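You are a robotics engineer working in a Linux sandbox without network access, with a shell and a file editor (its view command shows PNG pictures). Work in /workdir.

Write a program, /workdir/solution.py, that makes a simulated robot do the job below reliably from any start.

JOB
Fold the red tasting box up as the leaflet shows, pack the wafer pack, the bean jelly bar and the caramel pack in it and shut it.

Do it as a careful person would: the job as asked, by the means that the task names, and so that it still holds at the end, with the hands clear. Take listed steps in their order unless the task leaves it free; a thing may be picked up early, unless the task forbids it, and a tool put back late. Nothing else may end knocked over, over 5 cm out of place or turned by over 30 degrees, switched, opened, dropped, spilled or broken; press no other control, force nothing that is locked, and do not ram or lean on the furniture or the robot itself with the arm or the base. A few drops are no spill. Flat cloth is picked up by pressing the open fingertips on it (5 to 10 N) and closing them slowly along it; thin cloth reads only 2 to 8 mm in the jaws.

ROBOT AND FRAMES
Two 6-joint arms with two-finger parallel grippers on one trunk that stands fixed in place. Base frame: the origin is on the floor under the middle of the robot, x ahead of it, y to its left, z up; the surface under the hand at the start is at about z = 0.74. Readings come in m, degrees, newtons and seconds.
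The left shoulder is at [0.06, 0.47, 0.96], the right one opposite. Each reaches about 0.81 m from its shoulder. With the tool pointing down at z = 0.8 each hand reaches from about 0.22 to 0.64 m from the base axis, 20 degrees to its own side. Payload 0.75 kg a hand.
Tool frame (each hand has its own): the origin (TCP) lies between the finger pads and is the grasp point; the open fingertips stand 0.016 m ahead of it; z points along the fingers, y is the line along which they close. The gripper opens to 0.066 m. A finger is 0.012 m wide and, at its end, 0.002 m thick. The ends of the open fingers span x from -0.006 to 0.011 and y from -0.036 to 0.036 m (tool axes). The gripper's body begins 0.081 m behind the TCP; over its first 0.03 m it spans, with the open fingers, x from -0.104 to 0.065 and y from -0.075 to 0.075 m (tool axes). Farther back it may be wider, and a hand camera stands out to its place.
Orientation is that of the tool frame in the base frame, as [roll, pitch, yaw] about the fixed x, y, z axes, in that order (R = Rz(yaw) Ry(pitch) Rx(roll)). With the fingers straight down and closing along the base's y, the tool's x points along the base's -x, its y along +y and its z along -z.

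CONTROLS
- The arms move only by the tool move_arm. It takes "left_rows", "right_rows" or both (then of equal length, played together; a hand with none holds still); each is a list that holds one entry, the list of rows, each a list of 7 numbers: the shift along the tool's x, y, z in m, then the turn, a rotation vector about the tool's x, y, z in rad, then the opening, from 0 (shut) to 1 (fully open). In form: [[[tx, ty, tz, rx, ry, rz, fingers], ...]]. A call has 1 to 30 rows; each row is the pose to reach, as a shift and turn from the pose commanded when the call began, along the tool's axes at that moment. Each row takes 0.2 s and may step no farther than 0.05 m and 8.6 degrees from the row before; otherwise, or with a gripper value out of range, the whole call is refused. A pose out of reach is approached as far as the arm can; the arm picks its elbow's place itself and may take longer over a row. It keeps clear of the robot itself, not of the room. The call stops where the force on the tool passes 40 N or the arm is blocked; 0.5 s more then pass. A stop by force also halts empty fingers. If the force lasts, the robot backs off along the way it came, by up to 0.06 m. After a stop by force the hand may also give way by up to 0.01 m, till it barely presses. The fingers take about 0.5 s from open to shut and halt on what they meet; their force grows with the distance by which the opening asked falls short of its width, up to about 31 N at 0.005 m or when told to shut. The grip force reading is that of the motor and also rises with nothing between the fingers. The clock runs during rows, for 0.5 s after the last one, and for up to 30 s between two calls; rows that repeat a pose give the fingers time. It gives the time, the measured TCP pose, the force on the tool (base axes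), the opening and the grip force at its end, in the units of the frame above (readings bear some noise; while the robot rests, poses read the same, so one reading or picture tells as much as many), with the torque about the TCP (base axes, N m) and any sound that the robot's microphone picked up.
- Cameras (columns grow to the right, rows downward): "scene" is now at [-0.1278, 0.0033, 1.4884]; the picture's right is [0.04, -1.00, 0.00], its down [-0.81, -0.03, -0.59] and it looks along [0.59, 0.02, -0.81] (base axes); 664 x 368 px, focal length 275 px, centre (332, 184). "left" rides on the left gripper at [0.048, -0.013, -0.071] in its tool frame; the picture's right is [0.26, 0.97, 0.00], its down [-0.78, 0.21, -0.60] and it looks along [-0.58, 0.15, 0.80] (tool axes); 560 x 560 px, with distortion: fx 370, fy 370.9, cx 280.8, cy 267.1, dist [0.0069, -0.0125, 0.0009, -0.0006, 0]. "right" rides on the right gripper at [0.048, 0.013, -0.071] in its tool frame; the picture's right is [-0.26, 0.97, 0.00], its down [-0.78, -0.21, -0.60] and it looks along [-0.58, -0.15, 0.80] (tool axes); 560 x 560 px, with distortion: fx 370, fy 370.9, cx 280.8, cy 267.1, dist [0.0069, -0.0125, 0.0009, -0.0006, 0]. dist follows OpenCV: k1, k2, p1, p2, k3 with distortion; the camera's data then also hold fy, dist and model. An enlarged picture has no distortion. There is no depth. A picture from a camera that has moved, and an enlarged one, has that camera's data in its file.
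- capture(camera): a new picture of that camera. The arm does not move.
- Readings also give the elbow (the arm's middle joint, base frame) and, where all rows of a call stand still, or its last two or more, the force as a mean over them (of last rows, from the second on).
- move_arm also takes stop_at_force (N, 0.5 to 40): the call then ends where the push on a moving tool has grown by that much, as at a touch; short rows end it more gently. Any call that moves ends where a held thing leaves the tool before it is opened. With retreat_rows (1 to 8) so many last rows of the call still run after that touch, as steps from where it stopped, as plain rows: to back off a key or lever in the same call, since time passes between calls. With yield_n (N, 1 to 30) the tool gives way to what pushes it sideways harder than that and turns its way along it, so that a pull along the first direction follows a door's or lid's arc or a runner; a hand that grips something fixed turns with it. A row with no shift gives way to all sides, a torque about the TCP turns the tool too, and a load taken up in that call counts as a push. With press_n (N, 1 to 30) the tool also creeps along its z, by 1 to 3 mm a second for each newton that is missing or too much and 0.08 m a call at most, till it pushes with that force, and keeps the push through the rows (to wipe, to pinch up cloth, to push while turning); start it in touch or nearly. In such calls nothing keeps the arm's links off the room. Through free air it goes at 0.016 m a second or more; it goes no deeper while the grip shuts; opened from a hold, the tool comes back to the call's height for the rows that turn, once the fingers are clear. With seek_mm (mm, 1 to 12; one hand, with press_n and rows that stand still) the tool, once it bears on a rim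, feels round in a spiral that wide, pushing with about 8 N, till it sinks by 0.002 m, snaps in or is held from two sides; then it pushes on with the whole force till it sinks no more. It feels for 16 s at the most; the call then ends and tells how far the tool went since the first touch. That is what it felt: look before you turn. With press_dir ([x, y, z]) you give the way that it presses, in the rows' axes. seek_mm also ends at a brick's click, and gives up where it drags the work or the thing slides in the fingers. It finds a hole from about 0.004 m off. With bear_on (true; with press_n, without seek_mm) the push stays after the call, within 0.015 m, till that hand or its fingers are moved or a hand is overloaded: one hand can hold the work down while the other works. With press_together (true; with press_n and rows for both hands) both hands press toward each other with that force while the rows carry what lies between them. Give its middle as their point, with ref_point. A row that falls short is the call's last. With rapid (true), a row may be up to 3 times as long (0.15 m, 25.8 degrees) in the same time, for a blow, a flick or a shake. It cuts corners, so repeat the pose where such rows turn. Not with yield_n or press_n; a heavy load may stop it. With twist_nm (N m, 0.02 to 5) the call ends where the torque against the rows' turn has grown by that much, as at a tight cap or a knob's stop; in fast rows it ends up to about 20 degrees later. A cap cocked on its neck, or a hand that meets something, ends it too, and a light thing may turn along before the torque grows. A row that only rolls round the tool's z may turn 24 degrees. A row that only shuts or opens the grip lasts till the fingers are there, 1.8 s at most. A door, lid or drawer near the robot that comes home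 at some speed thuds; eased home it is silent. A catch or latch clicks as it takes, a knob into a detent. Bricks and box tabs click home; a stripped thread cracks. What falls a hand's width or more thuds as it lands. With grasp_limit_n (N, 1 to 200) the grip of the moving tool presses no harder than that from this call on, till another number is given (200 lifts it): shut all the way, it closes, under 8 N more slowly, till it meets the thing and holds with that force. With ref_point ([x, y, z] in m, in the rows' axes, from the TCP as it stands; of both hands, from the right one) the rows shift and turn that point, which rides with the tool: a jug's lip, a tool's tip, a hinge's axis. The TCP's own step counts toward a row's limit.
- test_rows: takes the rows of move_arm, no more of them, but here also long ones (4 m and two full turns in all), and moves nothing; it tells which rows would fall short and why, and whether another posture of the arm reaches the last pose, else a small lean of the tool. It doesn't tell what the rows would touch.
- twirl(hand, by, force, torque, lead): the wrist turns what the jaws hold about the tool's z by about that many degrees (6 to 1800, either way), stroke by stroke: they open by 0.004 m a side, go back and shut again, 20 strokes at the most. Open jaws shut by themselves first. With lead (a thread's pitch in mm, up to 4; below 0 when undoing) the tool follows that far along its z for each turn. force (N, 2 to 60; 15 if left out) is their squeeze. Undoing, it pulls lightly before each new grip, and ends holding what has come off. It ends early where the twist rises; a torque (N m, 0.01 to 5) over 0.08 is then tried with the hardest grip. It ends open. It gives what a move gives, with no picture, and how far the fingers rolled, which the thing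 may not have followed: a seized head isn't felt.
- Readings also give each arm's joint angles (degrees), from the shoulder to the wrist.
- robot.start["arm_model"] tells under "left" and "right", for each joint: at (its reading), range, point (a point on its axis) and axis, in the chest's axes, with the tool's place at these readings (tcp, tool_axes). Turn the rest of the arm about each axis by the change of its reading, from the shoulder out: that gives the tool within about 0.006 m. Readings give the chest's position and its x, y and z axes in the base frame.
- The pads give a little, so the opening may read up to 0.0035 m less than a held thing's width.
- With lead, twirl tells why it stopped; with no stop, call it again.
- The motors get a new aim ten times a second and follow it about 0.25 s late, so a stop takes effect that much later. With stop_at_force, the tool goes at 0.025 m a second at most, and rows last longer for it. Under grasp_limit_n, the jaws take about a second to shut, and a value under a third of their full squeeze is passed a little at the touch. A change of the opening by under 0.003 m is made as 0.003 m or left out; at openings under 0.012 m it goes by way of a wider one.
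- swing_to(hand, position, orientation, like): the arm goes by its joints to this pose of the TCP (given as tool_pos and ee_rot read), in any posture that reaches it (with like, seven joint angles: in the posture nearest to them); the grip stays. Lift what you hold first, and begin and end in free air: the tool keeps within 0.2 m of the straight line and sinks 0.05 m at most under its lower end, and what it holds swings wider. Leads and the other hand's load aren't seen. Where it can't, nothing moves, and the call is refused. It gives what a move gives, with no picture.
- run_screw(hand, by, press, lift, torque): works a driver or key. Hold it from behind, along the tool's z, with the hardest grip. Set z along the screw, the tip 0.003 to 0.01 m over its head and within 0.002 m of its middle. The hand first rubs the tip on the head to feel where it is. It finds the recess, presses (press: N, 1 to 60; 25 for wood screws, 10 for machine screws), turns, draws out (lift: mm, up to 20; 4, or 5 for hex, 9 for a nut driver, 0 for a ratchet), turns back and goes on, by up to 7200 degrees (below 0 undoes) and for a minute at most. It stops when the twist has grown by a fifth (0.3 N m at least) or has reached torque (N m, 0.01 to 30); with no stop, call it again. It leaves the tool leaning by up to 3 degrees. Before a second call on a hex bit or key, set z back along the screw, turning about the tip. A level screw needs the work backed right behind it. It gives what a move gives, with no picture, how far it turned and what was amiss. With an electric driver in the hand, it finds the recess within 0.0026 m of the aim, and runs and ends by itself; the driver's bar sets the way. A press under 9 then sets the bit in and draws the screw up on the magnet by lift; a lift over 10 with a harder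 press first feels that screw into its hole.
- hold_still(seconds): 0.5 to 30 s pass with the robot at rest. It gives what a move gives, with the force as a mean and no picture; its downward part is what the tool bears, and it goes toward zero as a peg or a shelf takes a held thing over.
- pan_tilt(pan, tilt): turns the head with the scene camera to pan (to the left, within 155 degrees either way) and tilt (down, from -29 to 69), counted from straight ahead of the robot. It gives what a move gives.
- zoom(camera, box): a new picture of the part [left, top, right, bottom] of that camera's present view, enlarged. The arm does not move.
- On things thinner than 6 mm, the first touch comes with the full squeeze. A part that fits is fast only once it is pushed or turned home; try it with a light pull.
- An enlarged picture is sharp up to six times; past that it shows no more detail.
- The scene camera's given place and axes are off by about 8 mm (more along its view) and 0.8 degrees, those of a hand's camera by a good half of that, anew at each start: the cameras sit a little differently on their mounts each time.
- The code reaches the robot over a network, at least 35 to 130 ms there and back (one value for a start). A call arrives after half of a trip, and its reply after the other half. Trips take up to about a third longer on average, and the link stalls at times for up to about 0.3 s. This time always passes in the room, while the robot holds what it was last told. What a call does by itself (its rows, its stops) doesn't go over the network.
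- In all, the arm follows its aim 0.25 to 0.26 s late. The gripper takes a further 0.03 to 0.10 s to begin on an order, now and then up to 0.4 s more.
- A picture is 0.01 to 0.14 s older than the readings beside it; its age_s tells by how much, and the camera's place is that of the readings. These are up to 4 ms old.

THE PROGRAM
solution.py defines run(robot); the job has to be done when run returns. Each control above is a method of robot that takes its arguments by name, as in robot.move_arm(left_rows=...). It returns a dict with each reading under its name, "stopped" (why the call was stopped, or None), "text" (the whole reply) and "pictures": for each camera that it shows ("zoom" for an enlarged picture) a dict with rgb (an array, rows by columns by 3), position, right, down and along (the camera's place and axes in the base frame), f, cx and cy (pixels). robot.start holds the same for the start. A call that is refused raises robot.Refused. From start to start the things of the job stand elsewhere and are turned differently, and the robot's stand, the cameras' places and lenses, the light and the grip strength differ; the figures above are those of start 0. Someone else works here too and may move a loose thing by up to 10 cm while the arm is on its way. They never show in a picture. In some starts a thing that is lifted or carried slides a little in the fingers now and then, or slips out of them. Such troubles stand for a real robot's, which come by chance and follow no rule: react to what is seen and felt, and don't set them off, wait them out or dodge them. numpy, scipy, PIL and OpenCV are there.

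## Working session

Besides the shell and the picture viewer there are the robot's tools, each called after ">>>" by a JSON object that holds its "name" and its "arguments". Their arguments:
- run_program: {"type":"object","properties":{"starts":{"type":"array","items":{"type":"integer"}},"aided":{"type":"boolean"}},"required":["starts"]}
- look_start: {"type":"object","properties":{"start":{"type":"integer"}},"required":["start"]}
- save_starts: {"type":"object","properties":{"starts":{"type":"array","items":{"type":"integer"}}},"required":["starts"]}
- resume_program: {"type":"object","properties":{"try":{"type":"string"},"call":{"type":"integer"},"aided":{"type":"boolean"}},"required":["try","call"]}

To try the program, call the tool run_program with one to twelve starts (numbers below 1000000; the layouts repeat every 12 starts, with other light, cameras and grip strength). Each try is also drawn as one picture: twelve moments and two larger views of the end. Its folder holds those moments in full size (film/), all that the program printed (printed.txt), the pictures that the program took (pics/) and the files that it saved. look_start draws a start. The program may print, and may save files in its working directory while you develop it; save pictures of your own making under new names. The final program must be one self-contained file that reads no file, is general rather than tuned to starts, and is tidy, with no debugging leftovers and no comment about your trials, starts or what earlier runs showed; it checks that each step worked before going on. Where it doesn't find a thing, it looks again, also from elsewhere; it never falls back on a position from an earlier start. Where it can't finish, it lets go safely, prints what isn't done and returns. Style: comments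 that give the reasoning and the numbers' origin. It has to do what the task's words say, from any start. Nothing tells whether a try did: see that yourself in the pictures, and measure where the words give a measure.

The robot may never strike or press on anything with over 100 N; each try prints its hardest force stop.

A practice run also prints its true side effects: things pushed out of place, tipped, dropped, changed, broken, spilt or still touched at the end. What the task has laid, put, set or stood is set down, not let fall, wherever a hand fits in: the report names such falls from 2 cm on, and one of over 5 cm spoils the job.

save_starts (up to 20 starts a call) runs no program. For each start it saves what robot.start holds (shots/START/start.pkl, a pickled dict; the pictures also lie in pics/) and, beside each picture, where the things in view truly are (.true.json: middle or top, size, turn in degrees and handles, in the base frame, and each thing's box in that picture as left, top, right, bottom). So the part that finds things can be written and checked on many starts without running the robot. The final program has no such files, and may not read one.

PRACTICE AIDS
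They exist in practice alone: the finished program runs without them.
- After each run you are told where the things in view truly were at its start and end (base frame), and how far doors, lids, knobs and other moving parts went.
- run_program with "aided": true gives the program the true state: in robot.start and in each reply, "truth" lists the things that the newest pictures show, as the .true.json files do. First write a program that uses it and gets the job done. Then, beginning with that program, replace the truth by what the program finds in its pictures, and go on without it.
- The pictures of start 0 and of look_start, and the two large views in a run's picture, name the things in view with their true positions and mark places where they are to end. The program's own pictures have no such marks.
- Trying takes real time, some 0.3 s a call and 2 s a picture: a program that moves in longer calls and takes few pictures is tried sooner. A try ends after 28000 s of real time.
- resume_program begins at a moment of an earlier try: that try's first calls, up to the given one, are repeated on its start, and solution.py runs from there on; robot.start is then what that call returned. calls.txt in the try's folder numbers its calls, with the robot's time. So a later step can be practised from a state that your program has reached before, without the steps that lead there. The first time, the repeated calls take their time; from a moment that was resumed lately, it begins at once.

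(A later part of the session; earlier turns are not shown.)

```bash
cd /workdir; cat src/45_bench.py src/50_fold.py
```

```text
# ---------------------------------------------------------------- ways of touching the box

OTHER = {"left": "right", "right": "left"}
# The four long edges of a finger, in mm from the middle of its tip: x, away from the other finger, z.
FINGER = np.vstack([np.linspace((6 * x, tip, 0), (22 * x, root, -51), 52)
                    for x in (-1, 1) for tip, root in ((0, 5), (2.5, 27))])


def pressing(box, u, v, camera, lean=0, gap=0.05, height=HALF_CARD):
    """Both fingertips set down on the box. The hand leans away from its camera's side."""
    return Pose.with_tip(box.at(u, v, height + 6 * np.sin(np.radians(abs(lean)))), leaning(camera, -lean), gap)


def against(pose, side, box, panel):
    """The pose, shifted square to a panel until one finger touches the panel's outer face."""
    R, p = box.frames()[panel]
    _, v, height = ((pose.tip(side) + FINGER * [1, side, 1] @ pose.R.T * MM - p) @ R / MM).T
    extent = np.array(PANELS[panel][3])[:, 1]
    over = (v > extent.min()) & (v < extent.max())
    return pose.moved(-(height[over].max() + HALF_CARD) * MM * R[:, 2])


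@dataclass
class Pinch:
    """A grip that rides with a panel: its point (mm), the fingers' direction and their closing line."""
    panel: str
    point: tuple
    into: np.ndarray
    across: np.ndarray

    def at(self, box, gap=0.0):
        R = box.frames()[self.panel][0]
        return Pose(box.at(*self.point, self.panel), tool(R @ self.into, R @ self.across), gap)


class Pad:
    """The pad of one open finger, set against a panel's free edge to push the panel up.

    The hand is tilted by 6 degrees, so that the idle finger is clear of the card.
    """

    def __init__(self, box, panel, point, direction, camera, lean=0):
        self.box, self.panel, self.point, self.direction = box, panel, point, direction
        self.outward = box.R @ direction
        self.side = np.sign(np.cross(Z, self.outward) @ camera)
        self.down = toward(-Z, -self.outward, 6)
        self.R = tool(toward(self.down, camera, lean), self.side * toward(self.outward, -Z, 6))

    def edge(self, angles):
        """The edge's lower corner, the direction from the crease to it, and the panel's normal."""
        box = self.box.folded(angles)
        R = box.frames()[self.panel][0]
        return box.at(*self.point, -HALF_CARD, self.panel), R @ self.direction, R[:, 2]

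    def slope(self, angles):
        along = self.edge(angles)[1]
        return (np.degrees(np.arctan2(along[2], along @ self.outward)) + 45) % 360 - 45

    def force(self, angles, lengthwise, square):
        _, along, normal = self.edge(angles)
        return square * normal - lengthwise * along

    def at(self, angles, out=0, up=0, wider=0):
        """The finger reaches 12 mm past the edge, or down to the table."""
        corner, along, _ = self.edge(angles)
        slope, table = self.slope(angles), TABLE + 0.005 * abs(self.R[2, 0])
        tip = corner + self.down * min(0.012, corner[2] - table) if slope < 84 else corner - 0.012 * along
        # The jaws narrow as the panel comes over, to stay clear of the other hand.
        gap = np.interp(slope, (50, 110), (0.045, 0.014)) + wider * MM
        return Pose.with_tip(tip + (out * self.outward + up * Z) * MM, self.R, gap, self.side)

    def carried(self, start, angles, turn):
        """The finger stays on the edge as it met it at the start, and turns by that many degrees."""
        pose, turn = self.at(start), turned(np.cross(self.outward, Z), turn)
        return replace(pose, p=self.edge(angles)[0] + turn @ (pose.p - self.edge(start)[0]), R=turn @ pose.R)


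class Bench:
    """The robot, what it knows of the box, and the moves that all steps share."""

    def __init__(self, rig, eye, box):
        self.rig, self.eye = rig, eye
        self.box = self.expected = box
        self.fallen = set()     # the packs that have slipped and may lie anyhow

    def clear_height(self):
        """The TCP's height for travel: over the walls, or over the lid once that is raised."""
        return 1.0 if max(self.box["back"], self.expected["back"]) > 15 else 0.89

    def expect(self, angles):
        self.expected = self.box.folded(angles)

    def look(self):
        """Measure the box. It may be as expected, as it was, or between."""
        creases = [name for name in CREASES if self.expected[name] != self.box[name]]
        guesses = [self.expected] if self.expected is self.box else [self.expected, self.box]
        self.box = self.expected = self.eye.measure(guesses, creases)

    def check_unmoved(self):
        before = self.eye.box_view
        if self.eye.has_moved(before, lambda view: view.redness() > 0.5, hidden_by_packs(before)):
            raise Hitch("the box has been moved")

    def withdraw(self):
        """Let go of everything and get the hands out, whatever they were doing."""
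        rig = self.rig
        for way_out in range(6):
            # A hand that grips goes first, while the other may still be holding the box down.
            for hand in sorted((hand for hand in HANDS if not rig.is_parked(hand)), key=rig.grip_force)[::-1]:
                pose = rig.goal(hand).pushing(0)
                # Bent card springs after the jaws, and a newton's grip would carry the box off.
                gap = FULL_GAP if rig.grip_force(hand) > 0.4 else np.clip(rig.width(hand) + 0.008, 0.02, FULL_GAP)
                # Along the fingers first; where the other arm is in the way, homeward or up.
                direction = (-pose.R[:, 2], unit(SHOULDER[hand] - pose.p), Z)[way_out % 3]
                try:
                    rig.move_hand(hand, pose, pose.opened(gap))
                    rig.move_hand(hand, pose.opened(gap).moved(0.05 * direction))
                    rig.park(hand, self.clear_height())
                except Hitch:
                    continue
        if not all(rig.is_parked(hand) for hand in HANDS):
            raise GiveUp("the hands cannot be withdrawn")

    def attempt(self, step, *arguments):
        try:
            step(self, *arguments)
            for hand in HANDS:
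                self.rig.park(hand, self.clear_height())
        except Hitch as hitch:
            print(f"{step.__name__}: {hitch}; looking again")
            self.withdraw()
        self.look()

    def enter(self, check=True, **poses):
        """Bring parked hands to poses just short of the box, and see that it is still there."""
        height = self.clear_height()
        for hand, pose in poses.items():
            self.rig.swing(hand, self.rig.overhead(hand, pose, height))
        paths = {hand: [pose.moved(max(0, height - 0.04 - pose.p[2]) * Z), pose] for hand, pose in poses.items()}
        self.rig.move(**paths, step=0.03, grasp_limit_n=200)
        if check:
            self.check_unmoved()
        for hand in poses:
            self.rig.settle(hand)

    def enter_holding(self, hand, pose, holder, force):
        """Bring one hand to a pose, and hold the box down with the other."""
        self.enter(**{OTHER[hand]: holder.moved(0.006 * Z), hand: pose})
        self.press(OTHER[hand], holder, force)

    def press(self, hand, pose, force):
        self.rig.move_hand(hand, *(pose.pushing(-share * force * Z) for share in (0, 0.5, 1)), step=0.008)

    def unpress(self, hand):
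        pose = self.rig.goal(hand).pushing(0)
        self.rig.move_hand(hand, pose, pose.moved(0.02 * Z), pose.moved(0.07 * Z), step=0.03)

    def braced(self, hand, path, **options):
        """Move one hand while the one that holds the box leans against its push.

        The table's friction takes over half of that push; the soft arm has to take the rest.
        """
        holder = self.rig.goal(OTHER[hand])
        counter = [holder.pushing(holder.force * Z - 0.42 * pose.force * (X + Y)) for pose in path]
        self.rig.move(**{hand: path, OTHER[hand]: counter}, **options)

    def grip(self, hand, pose, force=200):
        self.rig.move_hand(hand, pose)
        self.rig.move_hand(hand, pose.opened(0), grasp_limit_n=force)
        # Pinched card reads 1.8 mm, shut fingers 0.
        if self.rig.width(hand) < 0.0008:
            raise Hitch(f"the {hand} hand has missed its grip")

    def release(self, hand, gap=0.035, back=0.04):
        pose = self.rig.goal(hand).pushing(0)
        free = pose.opened(min(FULL_GAP, max(gap, self.rig.width(hand) + 0.015)))
        self.rig.move_hand(hand, pose, free, free.backed(back))

    def bend(self, hand, pinch, box, start, top, rest, seconds, by=12):
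        """Bend a pinched panel, hold it while the crease sets, and ease it back to its rest.

        A panel that snaps back, or is pushed back, loses much of its set.
        """
        self.rig.move_hand(hand, *(pinch.at(box.folded(a)) for a in steps(start, top, by)), turn=8)
        self.rig.wait(seconds)
        self.rig.move_hand(hand, *(pinch.at(box.folded(a)) for a in steps(top, rest, by)), turn=8)


# ---------------------------------------------------------------- moving the box

# The near side has to be 0.28 m ahead for a hand to get behind it past the robot's trunk.
NEAR_SIDE_PLACE = (0.425, 0.02, 0)
# The left arm has to be bent at the far side, or its joints' friction swamps the feel.
FAR_SIDE_PLACE = (0.355, 0.04, 0)
# Here both hands reach the rest of the box with their fingers upright.
WORK_PLACE = (0.376, 0.015, 0)


def drag(bench, goal):
    """Slide the flat blank under the fingertips of both hands."""
    paths = {}
    for hand, v in (("left", 230), ("right", -150)):
        start, end = (pressing(box, -20, v, -box.R[:, 0], gap=0.02) for box in (bench.box, goal))
        # The soft arms trail a dragged load by about 6 mm.
        beyond = end.moved(0.006 * unit(end.p - start.p))
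        paths[hand] = [start.moved(0.015 * Z), start, start.pushing(-4 * Z), beyond.pushing(-4 * Z),
                       end, end.moved(0.015 * Z)]
    bench.enter(**{hand: path[0] for hand, path in paths.items()})
    bench.rig.move(**paths, step=0.012)


def shift(bench, place):
    """Slide the box to a place: by a side wall if one stands in reach, else under the fingertips."""
    box = bench.box
    goal = bench.expected = Box(*place, box.angles)
    side, s = ("near side", -1) if box.p[0] > 0.35 else ("far side", 1)
    if box[side] < 70:
        drag(bench, goal)
        return
    hand, sign = ("left", 1) if box.p[1] > 0 else ("right", -1)
    pinch, upright = Pinch(side, (138 * s, 0, 0), -s * X, -s * sign * Z), {side: max(88, box[side])}
    if box["lid"] > 25:
        hand, pinch = "right", Pinch("floor", (0, -78, 44), -Z, Y)
    start, end = pinch.at(box.folded(upright), 0.04), pinch.at(goal.folded(upright))
    bench.enter(**{hand: start.backed(0.025)})
    bench.grip(hand, start)
    bench.rig.move_hand(hand, end, step=0.015, turn=4)
    bench.rig.settle(hand)
    bench.rig.move_hand(hand, end)
    bench.release(hand, back=0.025)


# ---------------------------------------------------------------- pushing panels up

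def angles_of(box, creases):
    return {name: box[name] for name in creases}


def sprung_back(start, top):
    return {name: max(start[name], at_rest(angle)) for name, angle in top.items()}


def prise(bench, hand, pad, start, top, push, turn):
    """Lift a flat panel by the friction of a fingertip on its cut edge; return its new rest.

    No fingertip gets under card that lies flat. The crease resists with 3 to 5 N at the
    edge, which takes a push of 13 to 16 N along the panel, and even so the tip slips off
    at 25 to 30 degrees. The set that remains is enough for a deeper seat the next time.
    """
    rig, seat, inward = bench.rig, pad.at(start), -pad.outward
    square, share, goal = 4, 0, 0.75
    bench.braced(hand, [pad.at(start, 4, 3), pad.at(start, 3).pushing(-5 * Z)]
                 + [seat.pushing(part * push * inward - 4 * Z) for part in (0.2, 0.6, 1)], step=0.01)
    low, rise = rig.pose(hand).tip(pad.side)[2], (pad.edge(top)[0] - pad.edge(start)[0])[2]

    def carried(angles, lengthwise, square):
        risen = pad.slope(angles) - pad.slope(start)
        return pad.carried(start, angles, turn * min(30, risen)).pushing(pad.force(angles, lengthwise, square))

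    # Under this push the panel buckles about as readily as the arm gives way, so the height
    # has to be felt for, and briskly, as the tip creeps. The gripper reads half of the push.
    for _ in range(5):
        push += 2 * (rig.grip_force(hand) < 0.4 * min(push, 16) and push < 19)
        bench.braced(hand, [carried(between(start, top, goal), push, square)], step=0.007, turn=8)
        before, share = share, (rig.pose(hand).tip(pad.side)[2] - low) / rise
        if share > 0.82 or rig.grip_force(hand) < 2:
            break
        square += np.clip(8 * (goal - share - 0.1), 0, 3)
        goal = max(goal + 0.1, share + 0.3)
    held = rig.grip_force(hand) > 2
    reached = between(start, top, np.clip(share if held else before, 0, 1.2))
    rig.wait(4)
    rest = sprung_back(start, reached)
    way = steps(reached, rest, 7)
    pushes = held * np.linspace(0.7 * push, 2, len(way))
    eased = [carried(angles, lengthwise, 0) for angles, lengthwise in zip(way, pushes)]
    bench.braced(hand, eased + [eased[-1].moved(-0.008 * inward).pushing(0), pad.at(rest, 8, 4)], turn=8)
    return rest


def sweep(bench, hand, pad, start, stages, seconds, most_push=14, last_push=3.5):
    """Push a panel that stands off the table through these stages, and ease it back."""
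    slope = pad.slope(start)
    # While the panel is low, only friction keeps its edge on the pad.
    push = min(most_push, np.interp(slope, (8, 20, 60), (14, 7, 2)))
    bench.braced(hand, [pad.at(start, 10), pad.at(start, 3).pushing(-3 * (slope < 12) * Z),
                        pad.at(start).pushing(-push * pad.outward)], step=0.01)
    way = [angles for a, b in zip([start, *stages], stages) for angles in steps(a, b, 8)]
    path = [pad.at(a).pushing(pad.force(a, np.interp(pad.slope(a), (20, 70), (push, 0)), 3.5)) for a in way]
    bench.braced(hand, path + [path[-1].pushing(pad.force(way[-1], 0, last_push))])
    bench.rig.wait(seconds)
    free = pad.slope(sprung_back(start, way[-1])) - 12
    back = [angles for angles in way[::-1] if pad.slope(angles) > free]
    # The jaws open a little, or the robot would take the load's end for a lost grip.
    bench.braced(hand, [pad.at(angles, wider=4) for angles in back] + [pad.at(back[-1], 6, up, 4) for up in (0, 30)])


# ---------------------------------------------------------------- the leaflet's steps

def sign_of(panel):
    return -1 if panel.startswith("near") else 1


def fold_side(bench, side):
    """Take a side up in three strokes: off the table, halfway, and as far as its ears let it.

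    In one long stroke the edge would ride up the pad, till the finger pushed the wall's foot.
    """
    box, s = bench.box, sign_of(side)
    # The scene camera cannot tell 25 from 50 degrees on the far side; starting low suits both.
    start = {side: box[side] if box[side] > 65 else np.clip(box[side], 0, 22)}
    # The hands lean apart, each toward its own shoulder. The holder is as near to the
    # line of the push as they allow, since a hard push turns a box that is held beside it.
    hand, v, camera = ("left", 40, -box.R[:, 1]) if s > 0 else ("right", 0, box.R[:, 1])
    pad = Pad(box, side, (140.8 * s, v), s * X, camera, 15)
    holder = pressing(box, -35 * s, v - s * (25 if box[side] < 20 else 50), -camera, 33, 0.04)
    bench.enter_holding(hand, pad.at(start, 10, 12), holder, np.interp(box[side], (3.5, 20), (21, 16)))
    if box[side] < 3.5:
        bench.expect({side: 6})
        prise(bench, hand, pad, start, {side: 24}, 16, 0.25)
    elif box[side] < 20:
        bench.expect({side: 36})
        sweep(bench, hand, pad, start, [{side: 83}], 3)
    else:
        bench.expect({side: 86, side.replace("side", "back ear"): -10, side.replace("side", "front ear"): -10})
        sweep(bench, hand, pad, start, [{side: 148}], 25, last_push=7.5 + 0.5 * s)
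    bench.unpress(OTHER[hand])


def fold_ear(bench, ear):
    """Pinch an ear and turn it in. Its side is held upright by the same grip."""
    box, s = bench.box, sign_of(ear)
    side = ear.split()[0] + " side"
    if "back" in ear:
        hand, k, lean, holder = "left", 1, 0, pressing(box, 0, -60, box.R[:, 1], 33, 0.04)
    else:
        # The lean keeps the right wrist clear of the trunk; the holder has the back ears behind it.
        hand, k, lean, holder = "right", -1, 8, pressing(box, 0, 48, -box.R[:, 1], 20, 0.02)
    pinch = Pinch(ear, (138 * s, 114 * k, 0), toward(-s * X, k * Y, lean), -k * Z)
    # The wrist's roll ends 12 degrees outward; the closing fingers draw in an ear that is farther.
    start, top, rest = ({side: 88, ear: angle} for angle in (max(box[ear], -12), 147, at_rest(147)))
    first = pinch.at(box.folded(start), 0.05)
    bench.expect(rest)
    bench.enter_holding(hand, first.backed(0.025), holder, 10)
    bench.grip(hand, first, 20)
    bench.bend(hand, pinch, box, start, top, rest, 8)
    bench.release(hand, back=0.024)
    bench.unpress(OTHER[hand])


def front_at(*angles):
    return dict(zip(("front", "rim", "inner"), angles))


def front_holder(box):
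    return pressing(box, 0, 62, -box.R[:, 1], 15, 0.02)


def raise_front(bench):
    """Push the front wall up by the edge of the inner wall; its three creases share the bend."""
    box = bench.box
    pad, start = Pad(box, "inner", (0, -183.8), -Y, -box.R[:, 0]), angles_of(box, front_at(0, 0, 0))
    stages = [front_at(30, 20, 18), front_at(60, 25, 22), front_at(88, 32, 28)]
    bench.expect(sprung_back(start, stages[-1]))
    bench.enter_holding("right", pad.at(start, 7, 12), front_holder(box), 19)
    # A crease softens as it is bent, and the rim's has to stay ahead of the inner wall's for
    # the roll. A hard push along the wall would favour the latter, so the pushes are light.
    if pad.slope(start) < 6:
        start = prise(bench, "right", pad, start, front_at(0, 19, 18), 13, 0.7)
    sweep(bench, "right", pad, start, [a for a in stages if a["front"] > start["front"]], 3, most_push=8)
    bench.unpress("left")


def roll_front(bench):
    """Roll the inner wall over the ears with one finger, then squeeze it home with both."""
    box, rig = bench.box, bench.rig
    V = box.R[:, 1]

    def upright(tilt):
        return tool(toward(-Z, -V, tilt), V)

    def rolling(angles):
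        # The finger at +y touches the inner wall 42 mm from its crease, and the other one
        # backs the front wall. As the inner wall comes down, the hand straightens and closes.
        state, curl, curls = box.folded(angles), angles["rim"] + angles["inner"], (48, 85, 121, 143, 159)
        tilt = max(-55, np.interp(curl, curls, (-55, -26, -12, -5, 2)) + angles["front"] - 88.5)
        gap = np.interp(curl, curls, (61, 55, 53, 45, 34)) * MM
        pose = Pose.with_tip(state.at(0, -179.5, 0, "inner"), upright(tilt), gap, 1)
        force = np.interp(sum(angles.values()), (60, 90, 200), (1, 3, 4.5))
        return against(pose, 1, state, "inner").pushing(force * state.frames()["inner"][0][:, 2])

    def squeezing(v, tilt):
        return Pose.with_tip(box.at(0, v, 12), upright(tilt), 0)

    # The creases give way one after another: the front's first, the inner wall's last.
    start = angles_of(box, front_at(0, 0, 0))
    stages = [front_at(88, 26, 22), front_at(88, 60, 25), front_at(88, 95, 26), front_at(89, 97, 45),
              front_at(89, 97, 62)]
    path = [rolling(angles) for a, b in zip(stages, stages[1:]) for angles in steps(a, b, 9)]
    if start["rim"] + start["inner"] < 75:
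        path[:0] = map(rolling, [start, *steps(start, stages[0], 9)])
        first = path[0].moved(-0.01 * unit(path[0].force)).pushing(0)
    else:
        # After an earlier try the inner wall hangs low. The outer finger stands the front
        # wall up and keeps it so; with narrower jaws the other does not miss the inner wall.
        path = [Pose.with_tip(pose.tip(-1), pose.R, min(pose.gap, 0.043), -1).pushing(3 * V - 2 * Z)
                for pose in (rolling(stages[0]), *path)]
        first = path[0].moved(-0.05 * V).pushing(0)
    # A wall that leans has no tab in its slot.
    rig.clicks *= box["front"] > 80
    bench.expect(front_at(52, 52, 60))
    bench.enter_holding("right", first.backed(0.02), front_holder(box), 14)
    rig.move_hand("right", first, *path, step=0.015)
    # The squeeze jolts the box, which must not take the holder's force reading to its limit.
    rig.move_hand("left", front_holder(box).pushing(-8 * Z))
    rig.move_hand("right", *[squeezing(-73, 2).pushing(-4 * V - 3 * Z)] * 3)
    rig.move_hand("left", front_holder(box).pushing(-14 * Z))
    # The doubled wall reads 8 to 22 mm. Its tabs jam on the floor just short of their
    # slots; rocking the wall walks them in.
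    if 0.006 < rig.width("right") < 0.028:
        for tilt in (4, 6, 10, 16):
            for rocked in (-12, tilt):
                rig.move_hand("right", *[squeezing(-77, rocked)] * 2, turn=4)
            if rig.clicks >= 2:
                bench.box = bench.expected = box.folded(LOCKED_TRAY)
                break
        rig.move_hand("right", *[squeezing(-77, 0).pushing(-6 * Z)] * 2)
    # A wall that has not locked springs up again, and must not be left leaning on a finger.
    bench.release("right", 0.026 if rig.clicks >= 2 else FULL_GAP, 0.1)
    bench.unpress("left")


WINGS = ("near wing", "far wing")
LID_BEND = 128      # as far as a pinched wing or flap turns before the hand meets the lid


def fold_lid_parts(bench):
    """Tip the box up by its front wall, so that the wings and the flap can be pinched.

    They are too short and stiff to be prised off the table.
    """
    box, rig = bench.box, bench.rig
    wall, tilt, rest = Pinch("floor", (0, -78, 32), -Z, Y), 35, 0.6 * (LID_BEND - 12)
    parts = [name for name in (*WINGS, "flap") if box[name] < 50]

    def tipped(degrees, angles=()):
        # In the air the lid sags under its own weight.
        sagging = min(1, degrees / 8)
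        return box.tilted(degrees).folded({"back": box["back"] - 2 * sagging, "lid": box["lid"] - sagging, **dict(angles)})

    def take(pinch):
        first = pinch.at(tipped(tilt), 0.06)
        rig.park("left")
        bench.enter(check=False, left=first.backed(0.08))
        bench.grip("left", first)

    bench.expect(dict.fromkeys(parts, rest))
    bench.enter(right=wall.at(box, 0.04).backed(0.04))
    bench.grip("right", wall.at(box, 0.04))
    try:
        rig.move_hand("right", *(wall.at(box.tilted(a)).pushing(-3 * Z) for a in range(5, tilt + 1, 5)))
        for wing in set(parts) & set(WINGS):
            s = sign_of(wing)
            pinch = Pinch(wing, (116 * s, 254, 0), toward(-Y, -s * X, 15), -Z)
            take(pinch)
            bench.bend("left", pinch, tipped(tilt), {wing: box[wing]}, {wing: LID_BEND}, {wing: rest}, 5)
            bench.release("left", back=0.09)
        if "flap" in parts:
            pinch = Pinch("flap", (0, 318, 0), -Y, -Z)
            take(pinch)
            # The box comes down while the flap goes up, which keeps the wrist in its range.
            angles = np.linspace(max(0, box["flap"]), 90, 13)[1:]
            tilts = np.interp(angles, (0, 30, 60, 90), (tilt, 20, 8, 0))
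            rig.move(left=[pinch.at(tipped(t, {"flap": a})) for t, a in zip(tilts, angles)],
                     right=[wall.at(box.tilted(t)).pushing(-3 * Z) for t in tilts], turn=8)
            bench.bend("left", pinch, box, {"flap": 90}, {"flap": LID_BEND}, {"flap": rest}, 5)
            bench.release("left")
    except Hitch:
        bench.release("left", FULL_GAP, 0.09)
        raise
    finally:
        now = np.degrees(np.arccos(min(1, -rig.goal("right").R[2, 2])))
        rig.move_hand("right", *(wall.at(box.tilted(a)) for a in np.linspace(now, 0, 8)))
    bench.release("right", 0.04)


def overbend_wing(bench, wing):
    """Press a wing on to 155 degrees, so that it stays just past upright and clears the side."""
    box, s = bench.box, sign_of(wing)
    V = box.R[:, 1]
    pad, start = Pad(box, wing, (128 * s, 225), s * X, -V), angles_of(box, [wing])
    bench.expect({wing: 92})
    bench.enter_holding("left", pad.at(start, 7, 12), pressing(box, 0, 40, -V, -10), 14)
    sweep(bench, "left", pad, start, [{wing: 155}], 12)
    bench.unpress("right")


def raise_back(bench):
    """Lift the lid by a wing until the back wall is upright. It stays at about half of that."""
    box = bench.box
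    pinch = Pinch("near wing", (-120, 210, 0), toward(X, -Y, 50), Z)
    start, top, rest = ({"near wing": 90, "back": angle} for angle in (box["back"], 90, at_rest(90)))
    first = pinch.at(box.folded(start), 0.04)
    # The right hand holds the front wall, well off to the side where the left does not come.
    wall = Pinch("floor", (50, -78, 36), toward(-Z, -X, 10), Y).at(box, 0.03)
    bench.enter(left=first.backed(0.04), right=wall.backed(0.04))
    bench.expect({"back": 40})
    bench.grip("right", wall)
    bench.grip("left", first)
    bench.bend("left", pinch, box, start, top, rest, 10, by=6)
    bench.release("left", back=0.05)
    bench.release("right")


def shut(bench):
    """Push the lid over with the left hand, then tuck the flap in and press with the right.

    The flap has been left short of upright on purpose: sprung against the front wall,
    it is what keeps the lid down.
    """
    box, rig = bench.box, bench.rig
    U, V, _ = box.R.T

    def pushing_over(angles, out=0):
        # The fingertips slide down the lid as it comes over, to leave its end to the other hand.
        state, R = box.folded(angles), tool(toward(-Z, -V, 40), -U)
        v = np.interp(angles["back"] + angles["lid"], (100, 150), (264, 199))
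        if sprung and angles["back"] < 90:
            # Its wings lie on the back ears, and ride over them only if it is pushed at the hinge.
            v = 140
        pose = against(Pose.with_tip(state.at(0, v, 0, "lid"), R, 0.05), 1, state, "lid")
        return pose.moved(-out * MM * state.frames()["lid"][0][:, 2])

    def tucking(lid, flap):
        # One fingertip is on the lid and one on the flap, with their crease between them.
        state = box.folded({"back": 90, "lid": lid, "flap": flap})
        upper, lower = state.at(0, 272.6, -HALF_CARD, "lid"), state.at(0, 306.6, -HALF_CARD, "flap")
        R = tool(np.cross(upper - lower, U) * -np.sign(np.cross(upper - lower, U)[2]), upper - lower)
        return Pose.with_tip(lower, R, np.linalg.norm(upper - lower), -1)

    def closing(lid, tilt, gap):
        # The lower finger swings clear of the flap and of the front wall.
        state = box.folded({"back": 90, "lid": lid})
        return Pose.with_tip(state.at(0, 271, -HALF_CARD, "lid"), tool(toward(-Z, V, tilt), V), gap, 1)

    # The lid's crease gives way only once the back wall stands against its ears.
    start, flap, sprung = angles_of(box, ("back", "lid")), min(box["flap"], 85), box["lid"] > 25
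    stages = [{"back": 89, "lid": min(start["lid"], 48)}, {"back": 90, "lid": max(8, min(start["lid"], 50))},
              {"back": 90, "lid": 63}]
    way = [angles for a, b in zip([start, *stages], stages) for angles in steps(a, b, 5)]
    rim = Pose.with_tip(box.at(0, -77, 52.5), tool(V - Z, V), 0.004, -1)
    bench.enter_holding("left", pushing_over(start, 12).moved(0.03 * Z), rim, 10)
    bench.expect({"back": 88, "lid": 94, "flap": 86})
    rig.move_hand("left", pushing_over(start, 12), *map(pushing_over, way))
    rig.move_hand("right", rim, rim.backed(0.03), rim.backed(0.03).moved(0.05 * Z - 0.02 * V).opened(0.02),
                  tucking(62, flap).backed(0.03), tucking(62, flap).backed(0.008), tucking(65, flap), turn=5)
    # With the lid held by the right hand, the left goes to hold the box at its back edge.
    free, back_edge = pushing_over(way[-1], 15), pressing(box, 0, 82, -V, 26, height=48.4)
    rig.move_hand("left", free, free.moved(0.06 * V), back_edge.moved(0.012 * Z))
    rig.settle("left")
    bench.press("left", back_edge, 12)
    for lid, flap, force in ((66, flap + 12, 1.5), (68, 95, 2.5), (70, 110, 3), (74, 110, 3), (79, 106, 3)):
        rig.move_hand("right", *[tucking(lid, flap).pushing(force * V)] * 2, turn=4)
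    for pose, force in ((closing(82, 35, 0.028), 1.5), (closing(85, 15, 0.045), 3),
                        (closing(90, 15, 0.045), 5), (closing(91, 15, 0.045), 9)):
        rig.move_hand("right", *[pose.pushing(-force * Z)] * 2, turn=5)
    rig.wait(20)
    bench.unpress("left")
    bench.unpress("right")
```

```bash
cd /workdir; cat runs/073_start235/printed.txt | cut -c1-200 | tail -30; grep -n '^##' runs/073_start235/log.txt | cut -c1-220 | tail -22
```

```text
raise_back: the box has been moved; looking again
raise_back: the box has been moved; looking again
raise_back: the box has been moved; looking again
raise_back: the box has been moved; looking again
Stopped: raising the back wall has not worked. Not done: lid and back wall, packing, shutting.
extra: {'shift': 10, 'roll_front': 2, 'raise_back': 5}
265:## 234 shift>354,38,0.5  ERR F+5
283:## 249 fold_side>355,42,0.9 F=88 fb=-18 ff=-18
297:## 260 shift>378,16,0.8 
317:## 277 fold_ear>378,16,0.8 nb=85
337:## 294 fold_ear>378,17,1.1 fb=86
357:## 311 fold_ear>377,18,1.1 nf=84
377:## 328 fold_ear>378,17,1.2 ff=85
400:## 348 raise_fron>384,14,1.4 fr=38 rim=22 in=19 ERR rim-11 in+12
419:## 364 roll_front>388,4,1.6 fr=48 rim=48 in=55 ERR nf-4 rim+7 in-5
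433:## 375 shift>376,18,0.5  ERR nf-4 rim+5
458:## 397 roll_front>380,17,0.6  ERR nb+12
501:## 437 fold_lid_p>382,17,0.3 nb=76 nw=69 fw=67 fl=68
519:## 452 overbend_w>384,19,0.3 nw=92
537:## 467 overbend_w>385,20,0.7 fw=92
558:## 485 raise_back>384,19,1.8 nb=84 bk=11 lid=35 nw=88 ERR in-4
574:## 498 raise_back>421,-44,16.4 fl=72 ERR nf-6 rim+4
588:## 509 shift>377,15,-0.1  ERR nf-4
604:## 522 raise_back>412,-47,15.3  ERR nf-4
618:## 533 shift>376,18,0.3  ERR nf-5
634:## 546 raise_back>414,-49,14.6  ERR nf-7
648:## 557 shift>378,16,-0.2  ERR nf-7
664:## 570 raise_back>414,-48,15.5  ERR nf-6
```

```bash
cd /workdir; sed -n 537,575p runs/073_start235/log.txt | cut -c1-260; echo; for r in 227 229 230; do grep -n '## .* raise_back' runs/073_start$r/log.txt; done; grep -h '## .* raise_back' runs/06*/log.txt runs/073*/log.txt | cut -c1-110
```

```text
## 467 overbend_w>385,20,0.7 fw=92
cpu 2
== raise_back ()
468 swing<enter L e0,0,0 w32.5 g0.0 F6 | 381,18,0.3 
469 swing<enter R e-1,0,0 w50.3 g0.1 F18 | 381,18,0.3 
470 send<enter L e-2,1,3 w39.5 g0.0 F8 R e2,1,-1 w30.3 g0.0 F5 | 381,18,0.3 
471 window<has_moved | 381,18,0.3 
472 send<grip R e-3,-1,-3 w30.3 g0.0 F9 | 381,18,0.3 
473 send<grip R e-3,-1,-4 w8.3 g33.1 F9 | 381,17,0.4 in=100
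474 send<grip L e0,-3,-2 w39.5 g0.0 F8 | 381,17,0.4 
475 send<grip L e2,-3,-3 w1.8 g33.5 F6 | 381,17,0.3 
476 send<bend L e0,6,-10 w2.0 g32.4 F31 | 388,-9,4.7 N=89 nb=76 fr=90 lid=81 nw=87
477 wait<bend | 387,-13,4.9 nb=83 rim=77 in=103 lid=67
478 send<bend L e0,-4,-2 w1.8 g32.8 F12 | 382,16,1.0 nb=84 bk=18 lid=42 nw=89
479 send<release L e-1,-3,-1 w34.8 g0.2 F4 | 380,20,0.8 lid=36
480 send<release R e-1,-2,3 w35.4 g0.2 F4 | 380,20,0.8 in=103
481 send<park L e-2,-3,-1 w34.8 g0.0 F6 | 380,17,1.0 bk=10
482 swing<park L e0,0,1 w34.8 g0.1 F9 | 380,17,1.0 
483 send<park R e-3,0,5 w35.4 g0.1 F5 | 380,17,1.0 
484 swing<park R e0,0,1 w35.4 g0.0 F7 | 380,17,1.0 
485 window<zoom | 380,17,1.0 
## 485 raise_back>384,19,1.8 nb=84 bk=11 lid=35 nw=88 ERR in-4
cpu 17
== raise_back ()
486 swing<enter L e-1,0,-1 w34.8 g0.1 F9 | 398,-10,14.6 lid=38 fl=72
487 swing<enter R e-1,0,-1 w35.4 g0.1 F18 | 398,-10,14.8 
488 send<enter L e-1,1,0 w40.8 g0.0 F10 R e0,0,-1 w29.3 g0.1 F6 | 415,-42,16.8 lid=36
489 window<has_moved | 415,-42,16.8 
490 send<withdraw R e0,1,-2 w37.3 g0.0 F4 | 415,-42,16.8 
491 send<withdraw R e-2,0,-5 w37.3 g0.0 F17 | 415,-42,16.7 
492 send<park R e0,0,1 w37.3 g0.0 F21 | 415,-42,16.7 
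493 swing<park R e0,0,1 w37.3 g0.1 F8 | 416,-43,16.8 bk=9
494 send<withdraw L e-1,0,0 w48.8 g0.0 F9 | 417,-45,15.9 
495 send<withdraw L e0,3,-1 w48.8 g0.0 F6 | 417,-45,15.9 
496 swing<park L e0,0,1 w48.8 g0.1 F8 | 416,-45,15.8 
497 window<zoom | 416,-45,15.8 
498 window<zoom | 416,-45,15.8 
## 498 raise_back>421,-44,16.4 fl=72 ERR nf-6 rim+4
cpu 1

484:## 426 raise_back>380,9,1.0 bk=39 nw=90
483:## 425 raise_back>379,14,1.0 bk=39
510:## 446 raise_back>387,8,0.8 bk=39
## 434 raise_back>382,13,2.2 bk=38 nw=90
## 442 raise_back>382,12,0.1 bk=39 nw=90
## 433 raise_back>383,11,0.3 bk=40
## 445 raise_back>377,13,0.4 bk=37 nw=90
## 444 raise_back>385,11,1.2 bk=39
## 434 raise_back>388,12,1.9 bk=40 nw=90
## 434 raise_back>381,14,0.1 bk=39 nw=90
## 437 raise_back>381,5,1.1 bk=39 nw=89
## 455 raise_back>384,4,0.9 bk=37 nw=90
## 435 raise_back>389,6,1.0 bk=37 nw=90
## 443 raise_back>385,16,2.0 bk=42 nw=90
## 462 raise_back>383,11,1.3 bk=40
## 425 raise_back>387,16,1.7 bk=39 nw=89
## 453 raise_back>383,-2,1.6 bk=38 nw=90
## 452 raise_back>380,11,1.4 bk=37 nw=89
## 482 raise_back>385,20,2.4 bk=40
## 436 raise_back>384,19,-0.2 bk=40 nw=90
## 436 raise_back>384,15,2.1 bk=37 nw=90
## 433 raise_back>388,10,2.3 bk=39 nw=90
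## 461 raise_back>383,8,1.4 bk=40 nw=90
## 438 raise_back>386,13,1.3 bk=39 nw=89
## 455 raise_back>379,16,0.8 bk=40 nw=90
## 426 raise_back>380,9,1.0 bk=39 nw=90
## 448 raise_back>380,16,1.0 bk=40
## 425 raise_back>379,14,1.0 bk=39
## 446 raise_back>387,8,0.8 bk=39
## 445 raise_back>387,13,0.8 bk=38 nw=90
## 439 raise_back>380,8,1.5 bk=38
## 426 raise_back>387,10,2.9 bk=39 nw=90
## 485 raise_back>384,19,1.8 nb=84 bk=11 lid=35 nw=88 ERR in-4
## 498 raise_back>421,-44,16.4 fl=72 ERR nf-6 rim+4
## 522 raise_back>412,-47,15.3  ERR nf-4
## 546 raise_back>414,-49,14.6  ERR nf-7
## 570 raise_back>414,-48,15.5  ERR nf-6
## 465 raise_back>391,9,1.4 bk=35 nw=89
```

```bash
cd /workdir; cat src/10_arm.py
```

```text
# ---------------------------------------------------------------- arms

# Link lengths, joint ranges and signs are those of robot.start["arm_model"].
SHOULDER = {"left": np.array([0.06, 0.47, 0.96]), "right": np.array([0.06, -0.47, 0.96])}
JOINT_SIGN = {"left": np.array([-1, 1, 1, -1, 1, -1]), "right": np.ones(6)}
UPPER_ARM, ELBOW_OFFSET, FOREARM, WRIST_TO_TCP = 0.30594, np.radians(11.31), 0.300, 0.1997
# Poses keep 3 degrees inside the ranges (and the elbow bent), which leaves room to push.
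JOINT_LOW = np.radians([-172, -101, 24, -172, 0, -172])
JOINT_HIGH = np.radians([172, 67, 175, 172, 123, 172])
JOINT_SPARE = np.radians(2.8)
BENT_WRIST = np.radians(25)
WRIST_TO_TOOL = np.array([[0, 0, 1.0], [0, 1, 0], [-1, 0, 0]])
TIP = 0.016         # the fingertips stand this far ahead of the TCP
FULL_GAP = 0.066
# The joints are springs with dry friction. Both are measured from how far the readings
# trail the commands; the commands are advanced by as much, and by the wanted load.
JOINT_FRICTION = np.radians([0.22, 0.16, 0.43, 0.15, 0.16, 0.25])
FRICTION_PER_SAG = np.array([0, 0.52, 0, 0, 0, 0])          # the shoulder's grows with its load
JOINT_STIFFNESS = np.array([78, 215, 205, 50, 75, 13.0])    # N m per radian
# Here the hands are out of the scene camera's view and above a raised lid.
PARKING = {"left": np.array([0.30, 0.47, 1.0]), "right": np.array([0.30, -0.45, 1.0])}


def forward(hand, q):
    """The TCP, the tool's axes, and a point and the direction of each joint's axis."""
    shoulder = SHOULDER[hand]
    waist = rotation(Z * q[0])
    elbow = shoulder + UPPER_ARM * waist @ rotation(Y * (q[1] + ELBOW_OFFSET)) @ Z
    forearm = waist @ rotation(Y * (q[1] + q[2] - np.pi / 2))
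    wrist = elbow + FOREARM * forearm[:, 0]
    rolled = forearm @ rotation(X * q[3])
    flange = rolled @ rotation(Y * q[4]) @ rotation(X * q[5])
    points = np.array([shoulder, shoulder, elbow, wrist, wrist, wrist])
    axes = np.array([Z, waist[:, 1], waist[:, 1], forearm[:, 0], rolled[:, 1], flange[:, 0]])
    return wrist + WRIST_TO_TCP * flange[:, 0], flange @ WRIST_TO_TOOL, points, axes


def inverse(hand, p, R):
    """The joint angles for a pose, elbow up; None if the arm is too short."""
    wrist = p - WRIST_TO_TCP * R[:, 2] - SHOULDER[hand]
    radius, distance = np.hypot(*wrist[:2]), np.linalg.norm(wrist)
    cosine = (UPPER_ARM ** 2 + distance ** 2 - FOREARM ** 2) / (2 * UPPER_ARM * distance)
    if abs(cosine) > 1:
        return None
    waist = np.arctan2(wrist[1], wrist[0])
    upper = np.arctan2(radius, wrist[2]) - np.arccos(cosine)
    pitch = np.arctan2(UPPER_ARM * np.cos(upper) - wrist[2], radius - UPPER_ARM * np.sin(upper))
    M = (rotation(Z * waist) @ rotation(Y * pitch)).T @ R @ WRIST_TO_TOOL.T
    shoulder = upper - ELBOW_OFFSET
    return np.array([waist, shoulder, pitch - shoulder + np.pi / 2, np.arctan2(M[1, 0], -M[2, 0]),
                     np.arccos(np.clip(M[0, 0], -1, 1)), np.arctan2(M[0, 1], M[0, 2])])


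def sag(hand, q):
    """How far each joint sinks under the arm's own weight (factors fitted to the readings)."""
    _, R, points, axes = forward(hand, q)
    gripper = 0.55 * R[:, 2] - 0.12 * R[:, 0]
    levers = [0 * Z, 2.55 * (points[3] - points[1]) + 0.15 * gripper,
              1.5 * (points[3] - points[2]) + 0.15 * gripper, 1.1 * gripper, 0.9 * gripper, 0.1 * R[:, 0]]
    return np.radians(np.sum(axes * np.cross(levers, -Z), axis=1))


def true_pose(hand, q, errors):
    """The tool's pose at these readings, given joint offsets and the shift and turn of the base."""
    p, R = forward(hand, q + errors[:6])[:2]
    base = rotation(errors[9:12])
    return SHOULDER[hand] + base @ (p - SHOULDER[hand]) + errors[6:9], base @ R


def true_camera(hand, read, view, errors):
    """Where a hand's camera truly is, and how it is turned against the axes that are given."""
    p, R = true_pose(hand, inverse(hand, *read), errors)
    return p + R @ (read[1].T @ (view.p - read[0]) + errors[12:15]), R @ rotation(errors[15:]) @ read[1].T


@dataclass
class Pose:
    """A hand's true pose and opening, and the force that it is to exert.

    The force acts at the tip of the finger on the tool's +y or -y side, or midway (side 0).
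    """
    p: np.ndarray
    R: np.ndarray
    gap: float
    side: float = 0
    force: np.ndarray = field(default_factory=lambda: np.zeros(3))

    @classmethod
    def with_tip(cls, tip, R, gap, side=0):
        return cls(tip - TIP * R[:, 2] - side * gap / 2 * R[:, 1], R, gap, side)

    def tip(self, side=0):
        return self.p + TIP * self.R[:, 2] + side * self.gap / 2 * self.R[:, 1]

    def moved(self, shift):
        return replace(self, p=self.p + shift)

    def backed(self, distance):
        return self.moved(-distance * self.R[:, 2])

    def opened(self, gap):
        return replace(self, gap=gap)

    def pushing(self, force):
        return replace(self, force=force * np.ones(3))

    def rows_to(self, end, step, turn):
        """The number of rows to `end`, of at most `step` metres and `turn` degrees each."""
        angle = np.degrees(np.linalg.norm(rotation_vector(self.R.T @ end.R)))
        return 1 + int(max(np.linalg.norm(end.p - self.p) / step, angle / turn))

    def blend(self, end, share):
        def mix(a, b):
            return a + (b - a) * share
        R = self.R @ rotation(share * rotation_vector(self.R.T @ end.R))
        return Pose(mix(self.p, end.p), R, mix(self.gap, end.gap), mix(self.side, end.side),
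                    mix(self.force, end.force))


def overreach(hand, pose):
    """How much farther the wrist is than the shoulder's range lets it go."""
    return max(0.0, np.linalg.norm(pose.p - WRIST_TO_TCP * pose.R[:, 2] - SHOULDER[hand]) - 0.588)


def nearer_hand(point):
    """The right hand serves the tray; the left one the table beyond it."""
    return "left" if point[1] > 0.1 else "right"


def in_rows(starts, stations, step, turn):
    """Even rows of poses, one for each hand, that lead through all the stations."""
    rows = []
    for ends in stations:
        n = max(a.rows_to(b, step, turn) for a, b in zip(starts, ends))
        rows += [[a.blend(b, i / n) for a, b in zip(starts, ends)] for i in range(1, n + 1)]
        starts = ends
    return rows


class Arm:
    """Turns true poses into the commands that take one soft arm there."""

    def __init__(self, hand):
        self.hand = hand
        self.errors = np.zeros(18)

    def restart(self, read, gap):
        """Take the pose that is read as the one commanded, as the robot does after a stop."""
        self.command = Pose(*read, gap)
        self.q = inverse(self.hand, *read)
        self.goal = Pose(*true_pose(self.hand, self.q, self.errors), gap)
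        self.friction, self.load, self.trim = np.zeros((3, 6))

    def readings(self, tip, R):
        """What the joints read with the fingertips truly there; None if the arm is too short."""
        shoulder, base = SHOULDER[self.hand], rotation(self.errors[9:12])
        q = inverse(self.hand, shoulder + base.T @ (tip - TIP * R[:, 2] - self.errors[6:9] - shoulder), base.T @ R)
        return None if q is None else q - self.errors[:6]

    def joints_for(self, pose):
        """Readings for this pose. Just out of reach, the hand leans back about its fingertips."""
        axis = unit(np.cross(pose.R[:, 2], pose.tip() - SHOULDER[self.hand]))
        for lean in np.arange(0, 30, 0.5):
            q = self.readings(pose.tip(), turned(axis, lean) @ pose.R)
            if q is not None:
                # At the end of its range the hand's roll may fall a few degrees short.
                q[5] = np.clip(q[5], JOINT_LOW[5], JOINT_HIGH[5])
                if np.all(q >= JOINT_LOW) and np.all(q <= JOINT_HIGH):
                    return q
        raise Hitch(f"the {self.hand} hand cannot reach {np.round(pose.p, 2)}")

    def strain(self, pose):
        """By how many degrees in all a pose lies outside the joints' ranges.

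        The wrist has to be bent, too: near straight, two of its joints share an axis, and
        their friction can read as a large force.
        """
        q = self.readings(pose.tip(), pose.R)
        if q is None:
            return 20 + overreach(self.hand, pose) / MM
        return np.degrees(np.abs(q - np.clip(q, JOINT_LOW + [0, 0, 0, 0, BENT_WRIST, 0], JOINT_HIGH)).sum())

    def aim(self, pose):
        """The joint command for the next pose on the way."""
        q = self.joints_for(pose)
        p, R, points, axes = forward(self.hand, q)
        tip = p + TIP * R[:, 2] + pose.side * pose.gap / 2 * R[:, 1]
        load = np.cross(axes, tip - points) @ pose.force / JOINT_STIFFNESS
        # Friction opposes a joint's motion; in a joint that stands still, a change of its load.
        sinking = sag(self.hand, q)
        most = JOINT_FRICTION + FRICTION_PER_SAG * np.abs(sinking)
        for change in (2 * (load - self.load), 4 * (q - self.q)):
            self.friction = np.clip(self.friction + change, -most, most)
        self.q, self.load, self.goal = q, load, pose
        command = q - sinking + self.friction + self.trim + load
        return np.clip(command, JOINT_LOW - JOINT_SPARE, JOINT_HIGH + JOINT_SPARE)


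class Rig:
    """Both arms, moved in true poses."""

    def __init__(self, robot):
        self.robot = robot
        self.reply = robot.start
        self.clicks = 0
        self.arms = {hand: Arm(hand) for hand in HANDS}
        self.restart()

    def restart(self, hands=HANDS):
        for hand in hands:
            self.arms[hand].restart(self.read(hand), self.width(hand))

    def call(self, control, **arguments):
        try:
            reply = getattr(self.robot, control)(**arguments)
        except self.robot.Refused as refusal:
            raise Hitch(f"{control} was refused: {refusal}") from None
        if "left_tool_pos" in reply:
            self.reply = reply
        self.clicks += str(reply.get("heard")).count("click")
        return reply

    def read(self, hand):
        angles = self.reply[hand + "_ee_rot"]
        return (np.array(self.reply[hand + "_tool_pos"]),
                Rotation.from_euler("xyz", angles, degrees=True).as_matrix())

    def joints(self, hand):
        return inverse(hand, *self.read(hand))

    def width(self, hand):
        return self.reply[hand + "_grip_width"]

    def grip_force(self, hand):
        return self.reply[hand + "_gripper_force"]

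    def pose(self, hand):
        """Where the hand has truly got to."""
        return Pose(*true_pose(hand, self.joints(hand), self.arms[hand].errors), self.width(hand))

    def goal(self, hand):
        return self.arms[hand].goal

    def wait(self, seconds):
        self.call("hold_still", seconds=seconds)

    def swing(self, hand, pose):
        """Go to a pose in free air by the joints; the opening stays."""
        arm = self.arms[hand]
        arm.trim = np.zeros(6)
        try:
            q = arm.aim(pose.opened(arm.goal.gap))
            arm.command = Pose(*forward(hand, q)[:2], arm.goal.gap)
            angles = Rotation.from_matrix(arm.command.R).as_euler("xyz", degrees=True)
            # The readings list seven joints, of which the third is fixed.
            like = np.insert(np.degrees(q * JOINT_SIGN[hand]), 2, 0)
            reply = self.call("swing_to", hand=hand, position=arm.command.p.tolist(),
                              orientation=angles.tolist(), like=like.tolist())
            if reply["stopped"]:
                raise Hitch(reply["stopped"])
        except Hitch:
            self.restart([hand])
            raise

    def move(self, left=None, right=None, step=0.025, turn=6.0, **options):
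        """Take one or both hands through lists of poses (of equal length), in straight lines."""
        paths = {hand: path for hand, path in zip(HANDS, (left, right)) if path}
        saved = copy.deepcopy(self.arms)
        try:
            commands = self.plan(paths, step, turn)
        except Hitch:
            self.arms = saved
            raise
        while commands:
            # A row may step by 0.05 m and 8.6 degrees, with the advance for the load.
            commands = in_rows([self.arms[hand].command for hand in paths], commands, 0.048, 8.4)
            commands = commands[self.send(list(paths), commands[:30], options):]

    def plan(self, paths, step, turn):
        arms = [self.arms[hand] for hand in paths]
        return [[Pose(*forward(arm.hand, arm.aim(pose))[:2], pose.gap) for arm, pose in zip(arms, poses)]
                for poses in in_rows([arm.goal for arm in arms], zip(*paths.values()), step, turn)]

    def send(self, hands, commands, options):
        """Play rows of commands; return how many of them are done."""
        rows, starts = {}, [self.arms[hand].command for hand in hands]
        for hand, start, column in zip(hands, starts, zip(*commands)):
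            rows[hand + "_rows"] = [[[*(start.R.T @ (c.p - start.p)).tolist(),
                                      *rotation_vector(start.R.T @ c.R).tolist(),
                                      float(np.clip(c.gap / FULL_GAP, 0, 1))] for c in column]]
            self.arms[hand].command = column[-1]
        reply = self.call("move_arm", **rows, **options)
        lost = re.search(r"row (\d+) \((\w+) hand\): the held thing left", reply["stopped"] or "")
        if lost and self.goal(lost[2]).gap > 0:
            # An open finger's load has ended, which the robot took for a lost grip.
            for hand in hands:
                self.arms[hand].command = Pose(*self.read(hand), self.width(hand))
            return int(lost[1]) - 1
        if reply["stopped"]:
            self.restart(hands)
            raise Hitch(reply["stopped"])
        short = re.search(r"row (\d+): ([^;)]*)", " ".join(reply[key] for key in reply if "out of reach" in key))
        if short:
            # The call has ended between that row and the one before.
            self.restart(hands)
            for hand, before, after in zip(hands, *[starts, *commands][int(short[1]) - 1:][:2]):
                self.arms[hand].command = before.blend(after, 0.5)
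            raise Hitch(short[2])
        return len(commands)

    def move_hand(self, hand, *path, **options):
        self.move(**{hand: path}, **options)

    def settle(self, hand):
        """Add what an unloaded arm still lacks of its goal to the commands that follow."""
        arm = self.arms[hand]
        arm.trim = np.clip(arm.trim + arm.q - self.joints(hand), -0.03, 0.03)

    def overhead(self, hand, pose, height):
        """A pose at that height above the given one, drawn toward the shoulder to be in reach."""
        inward = unit((SHOULDER[hand] - pose.p) * [1, 1, 0])
        return pose.moved(0.03 * inward + max(0, height - pose.p[2]) * Z).pushing(0)

    def halfway(self, hand, start, end):
        """Midway between two poses, the wrist turning the way round that its range allows."""
        joints_for = self.arms[hand].joints_for
        R = true_pose(hand, (joints_for(start) + joints_for(end)) / 2, self.arms[hand].errors)[1]
        return replace(start.blend(end, 0.5), R=R)

    def is_parked(self, hand):
        return np.linalg.norm(self.goal(hand).p - PARKING[hand]) < 0.01

    def park(self, hand, height=0.89):
        """Rise above the box, then swing to the parking place."""
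        pose = self.goal(hand)
        if not self.is_parked(hand):
            if pose.p[2] < height - 0.005:
                self.move_hand(hand, self.overhead(hand, pose, height), step=0.03)
            self.swing(hand, Pose(PARKING[hand], tool(-Z, Y), pose.gap))
```

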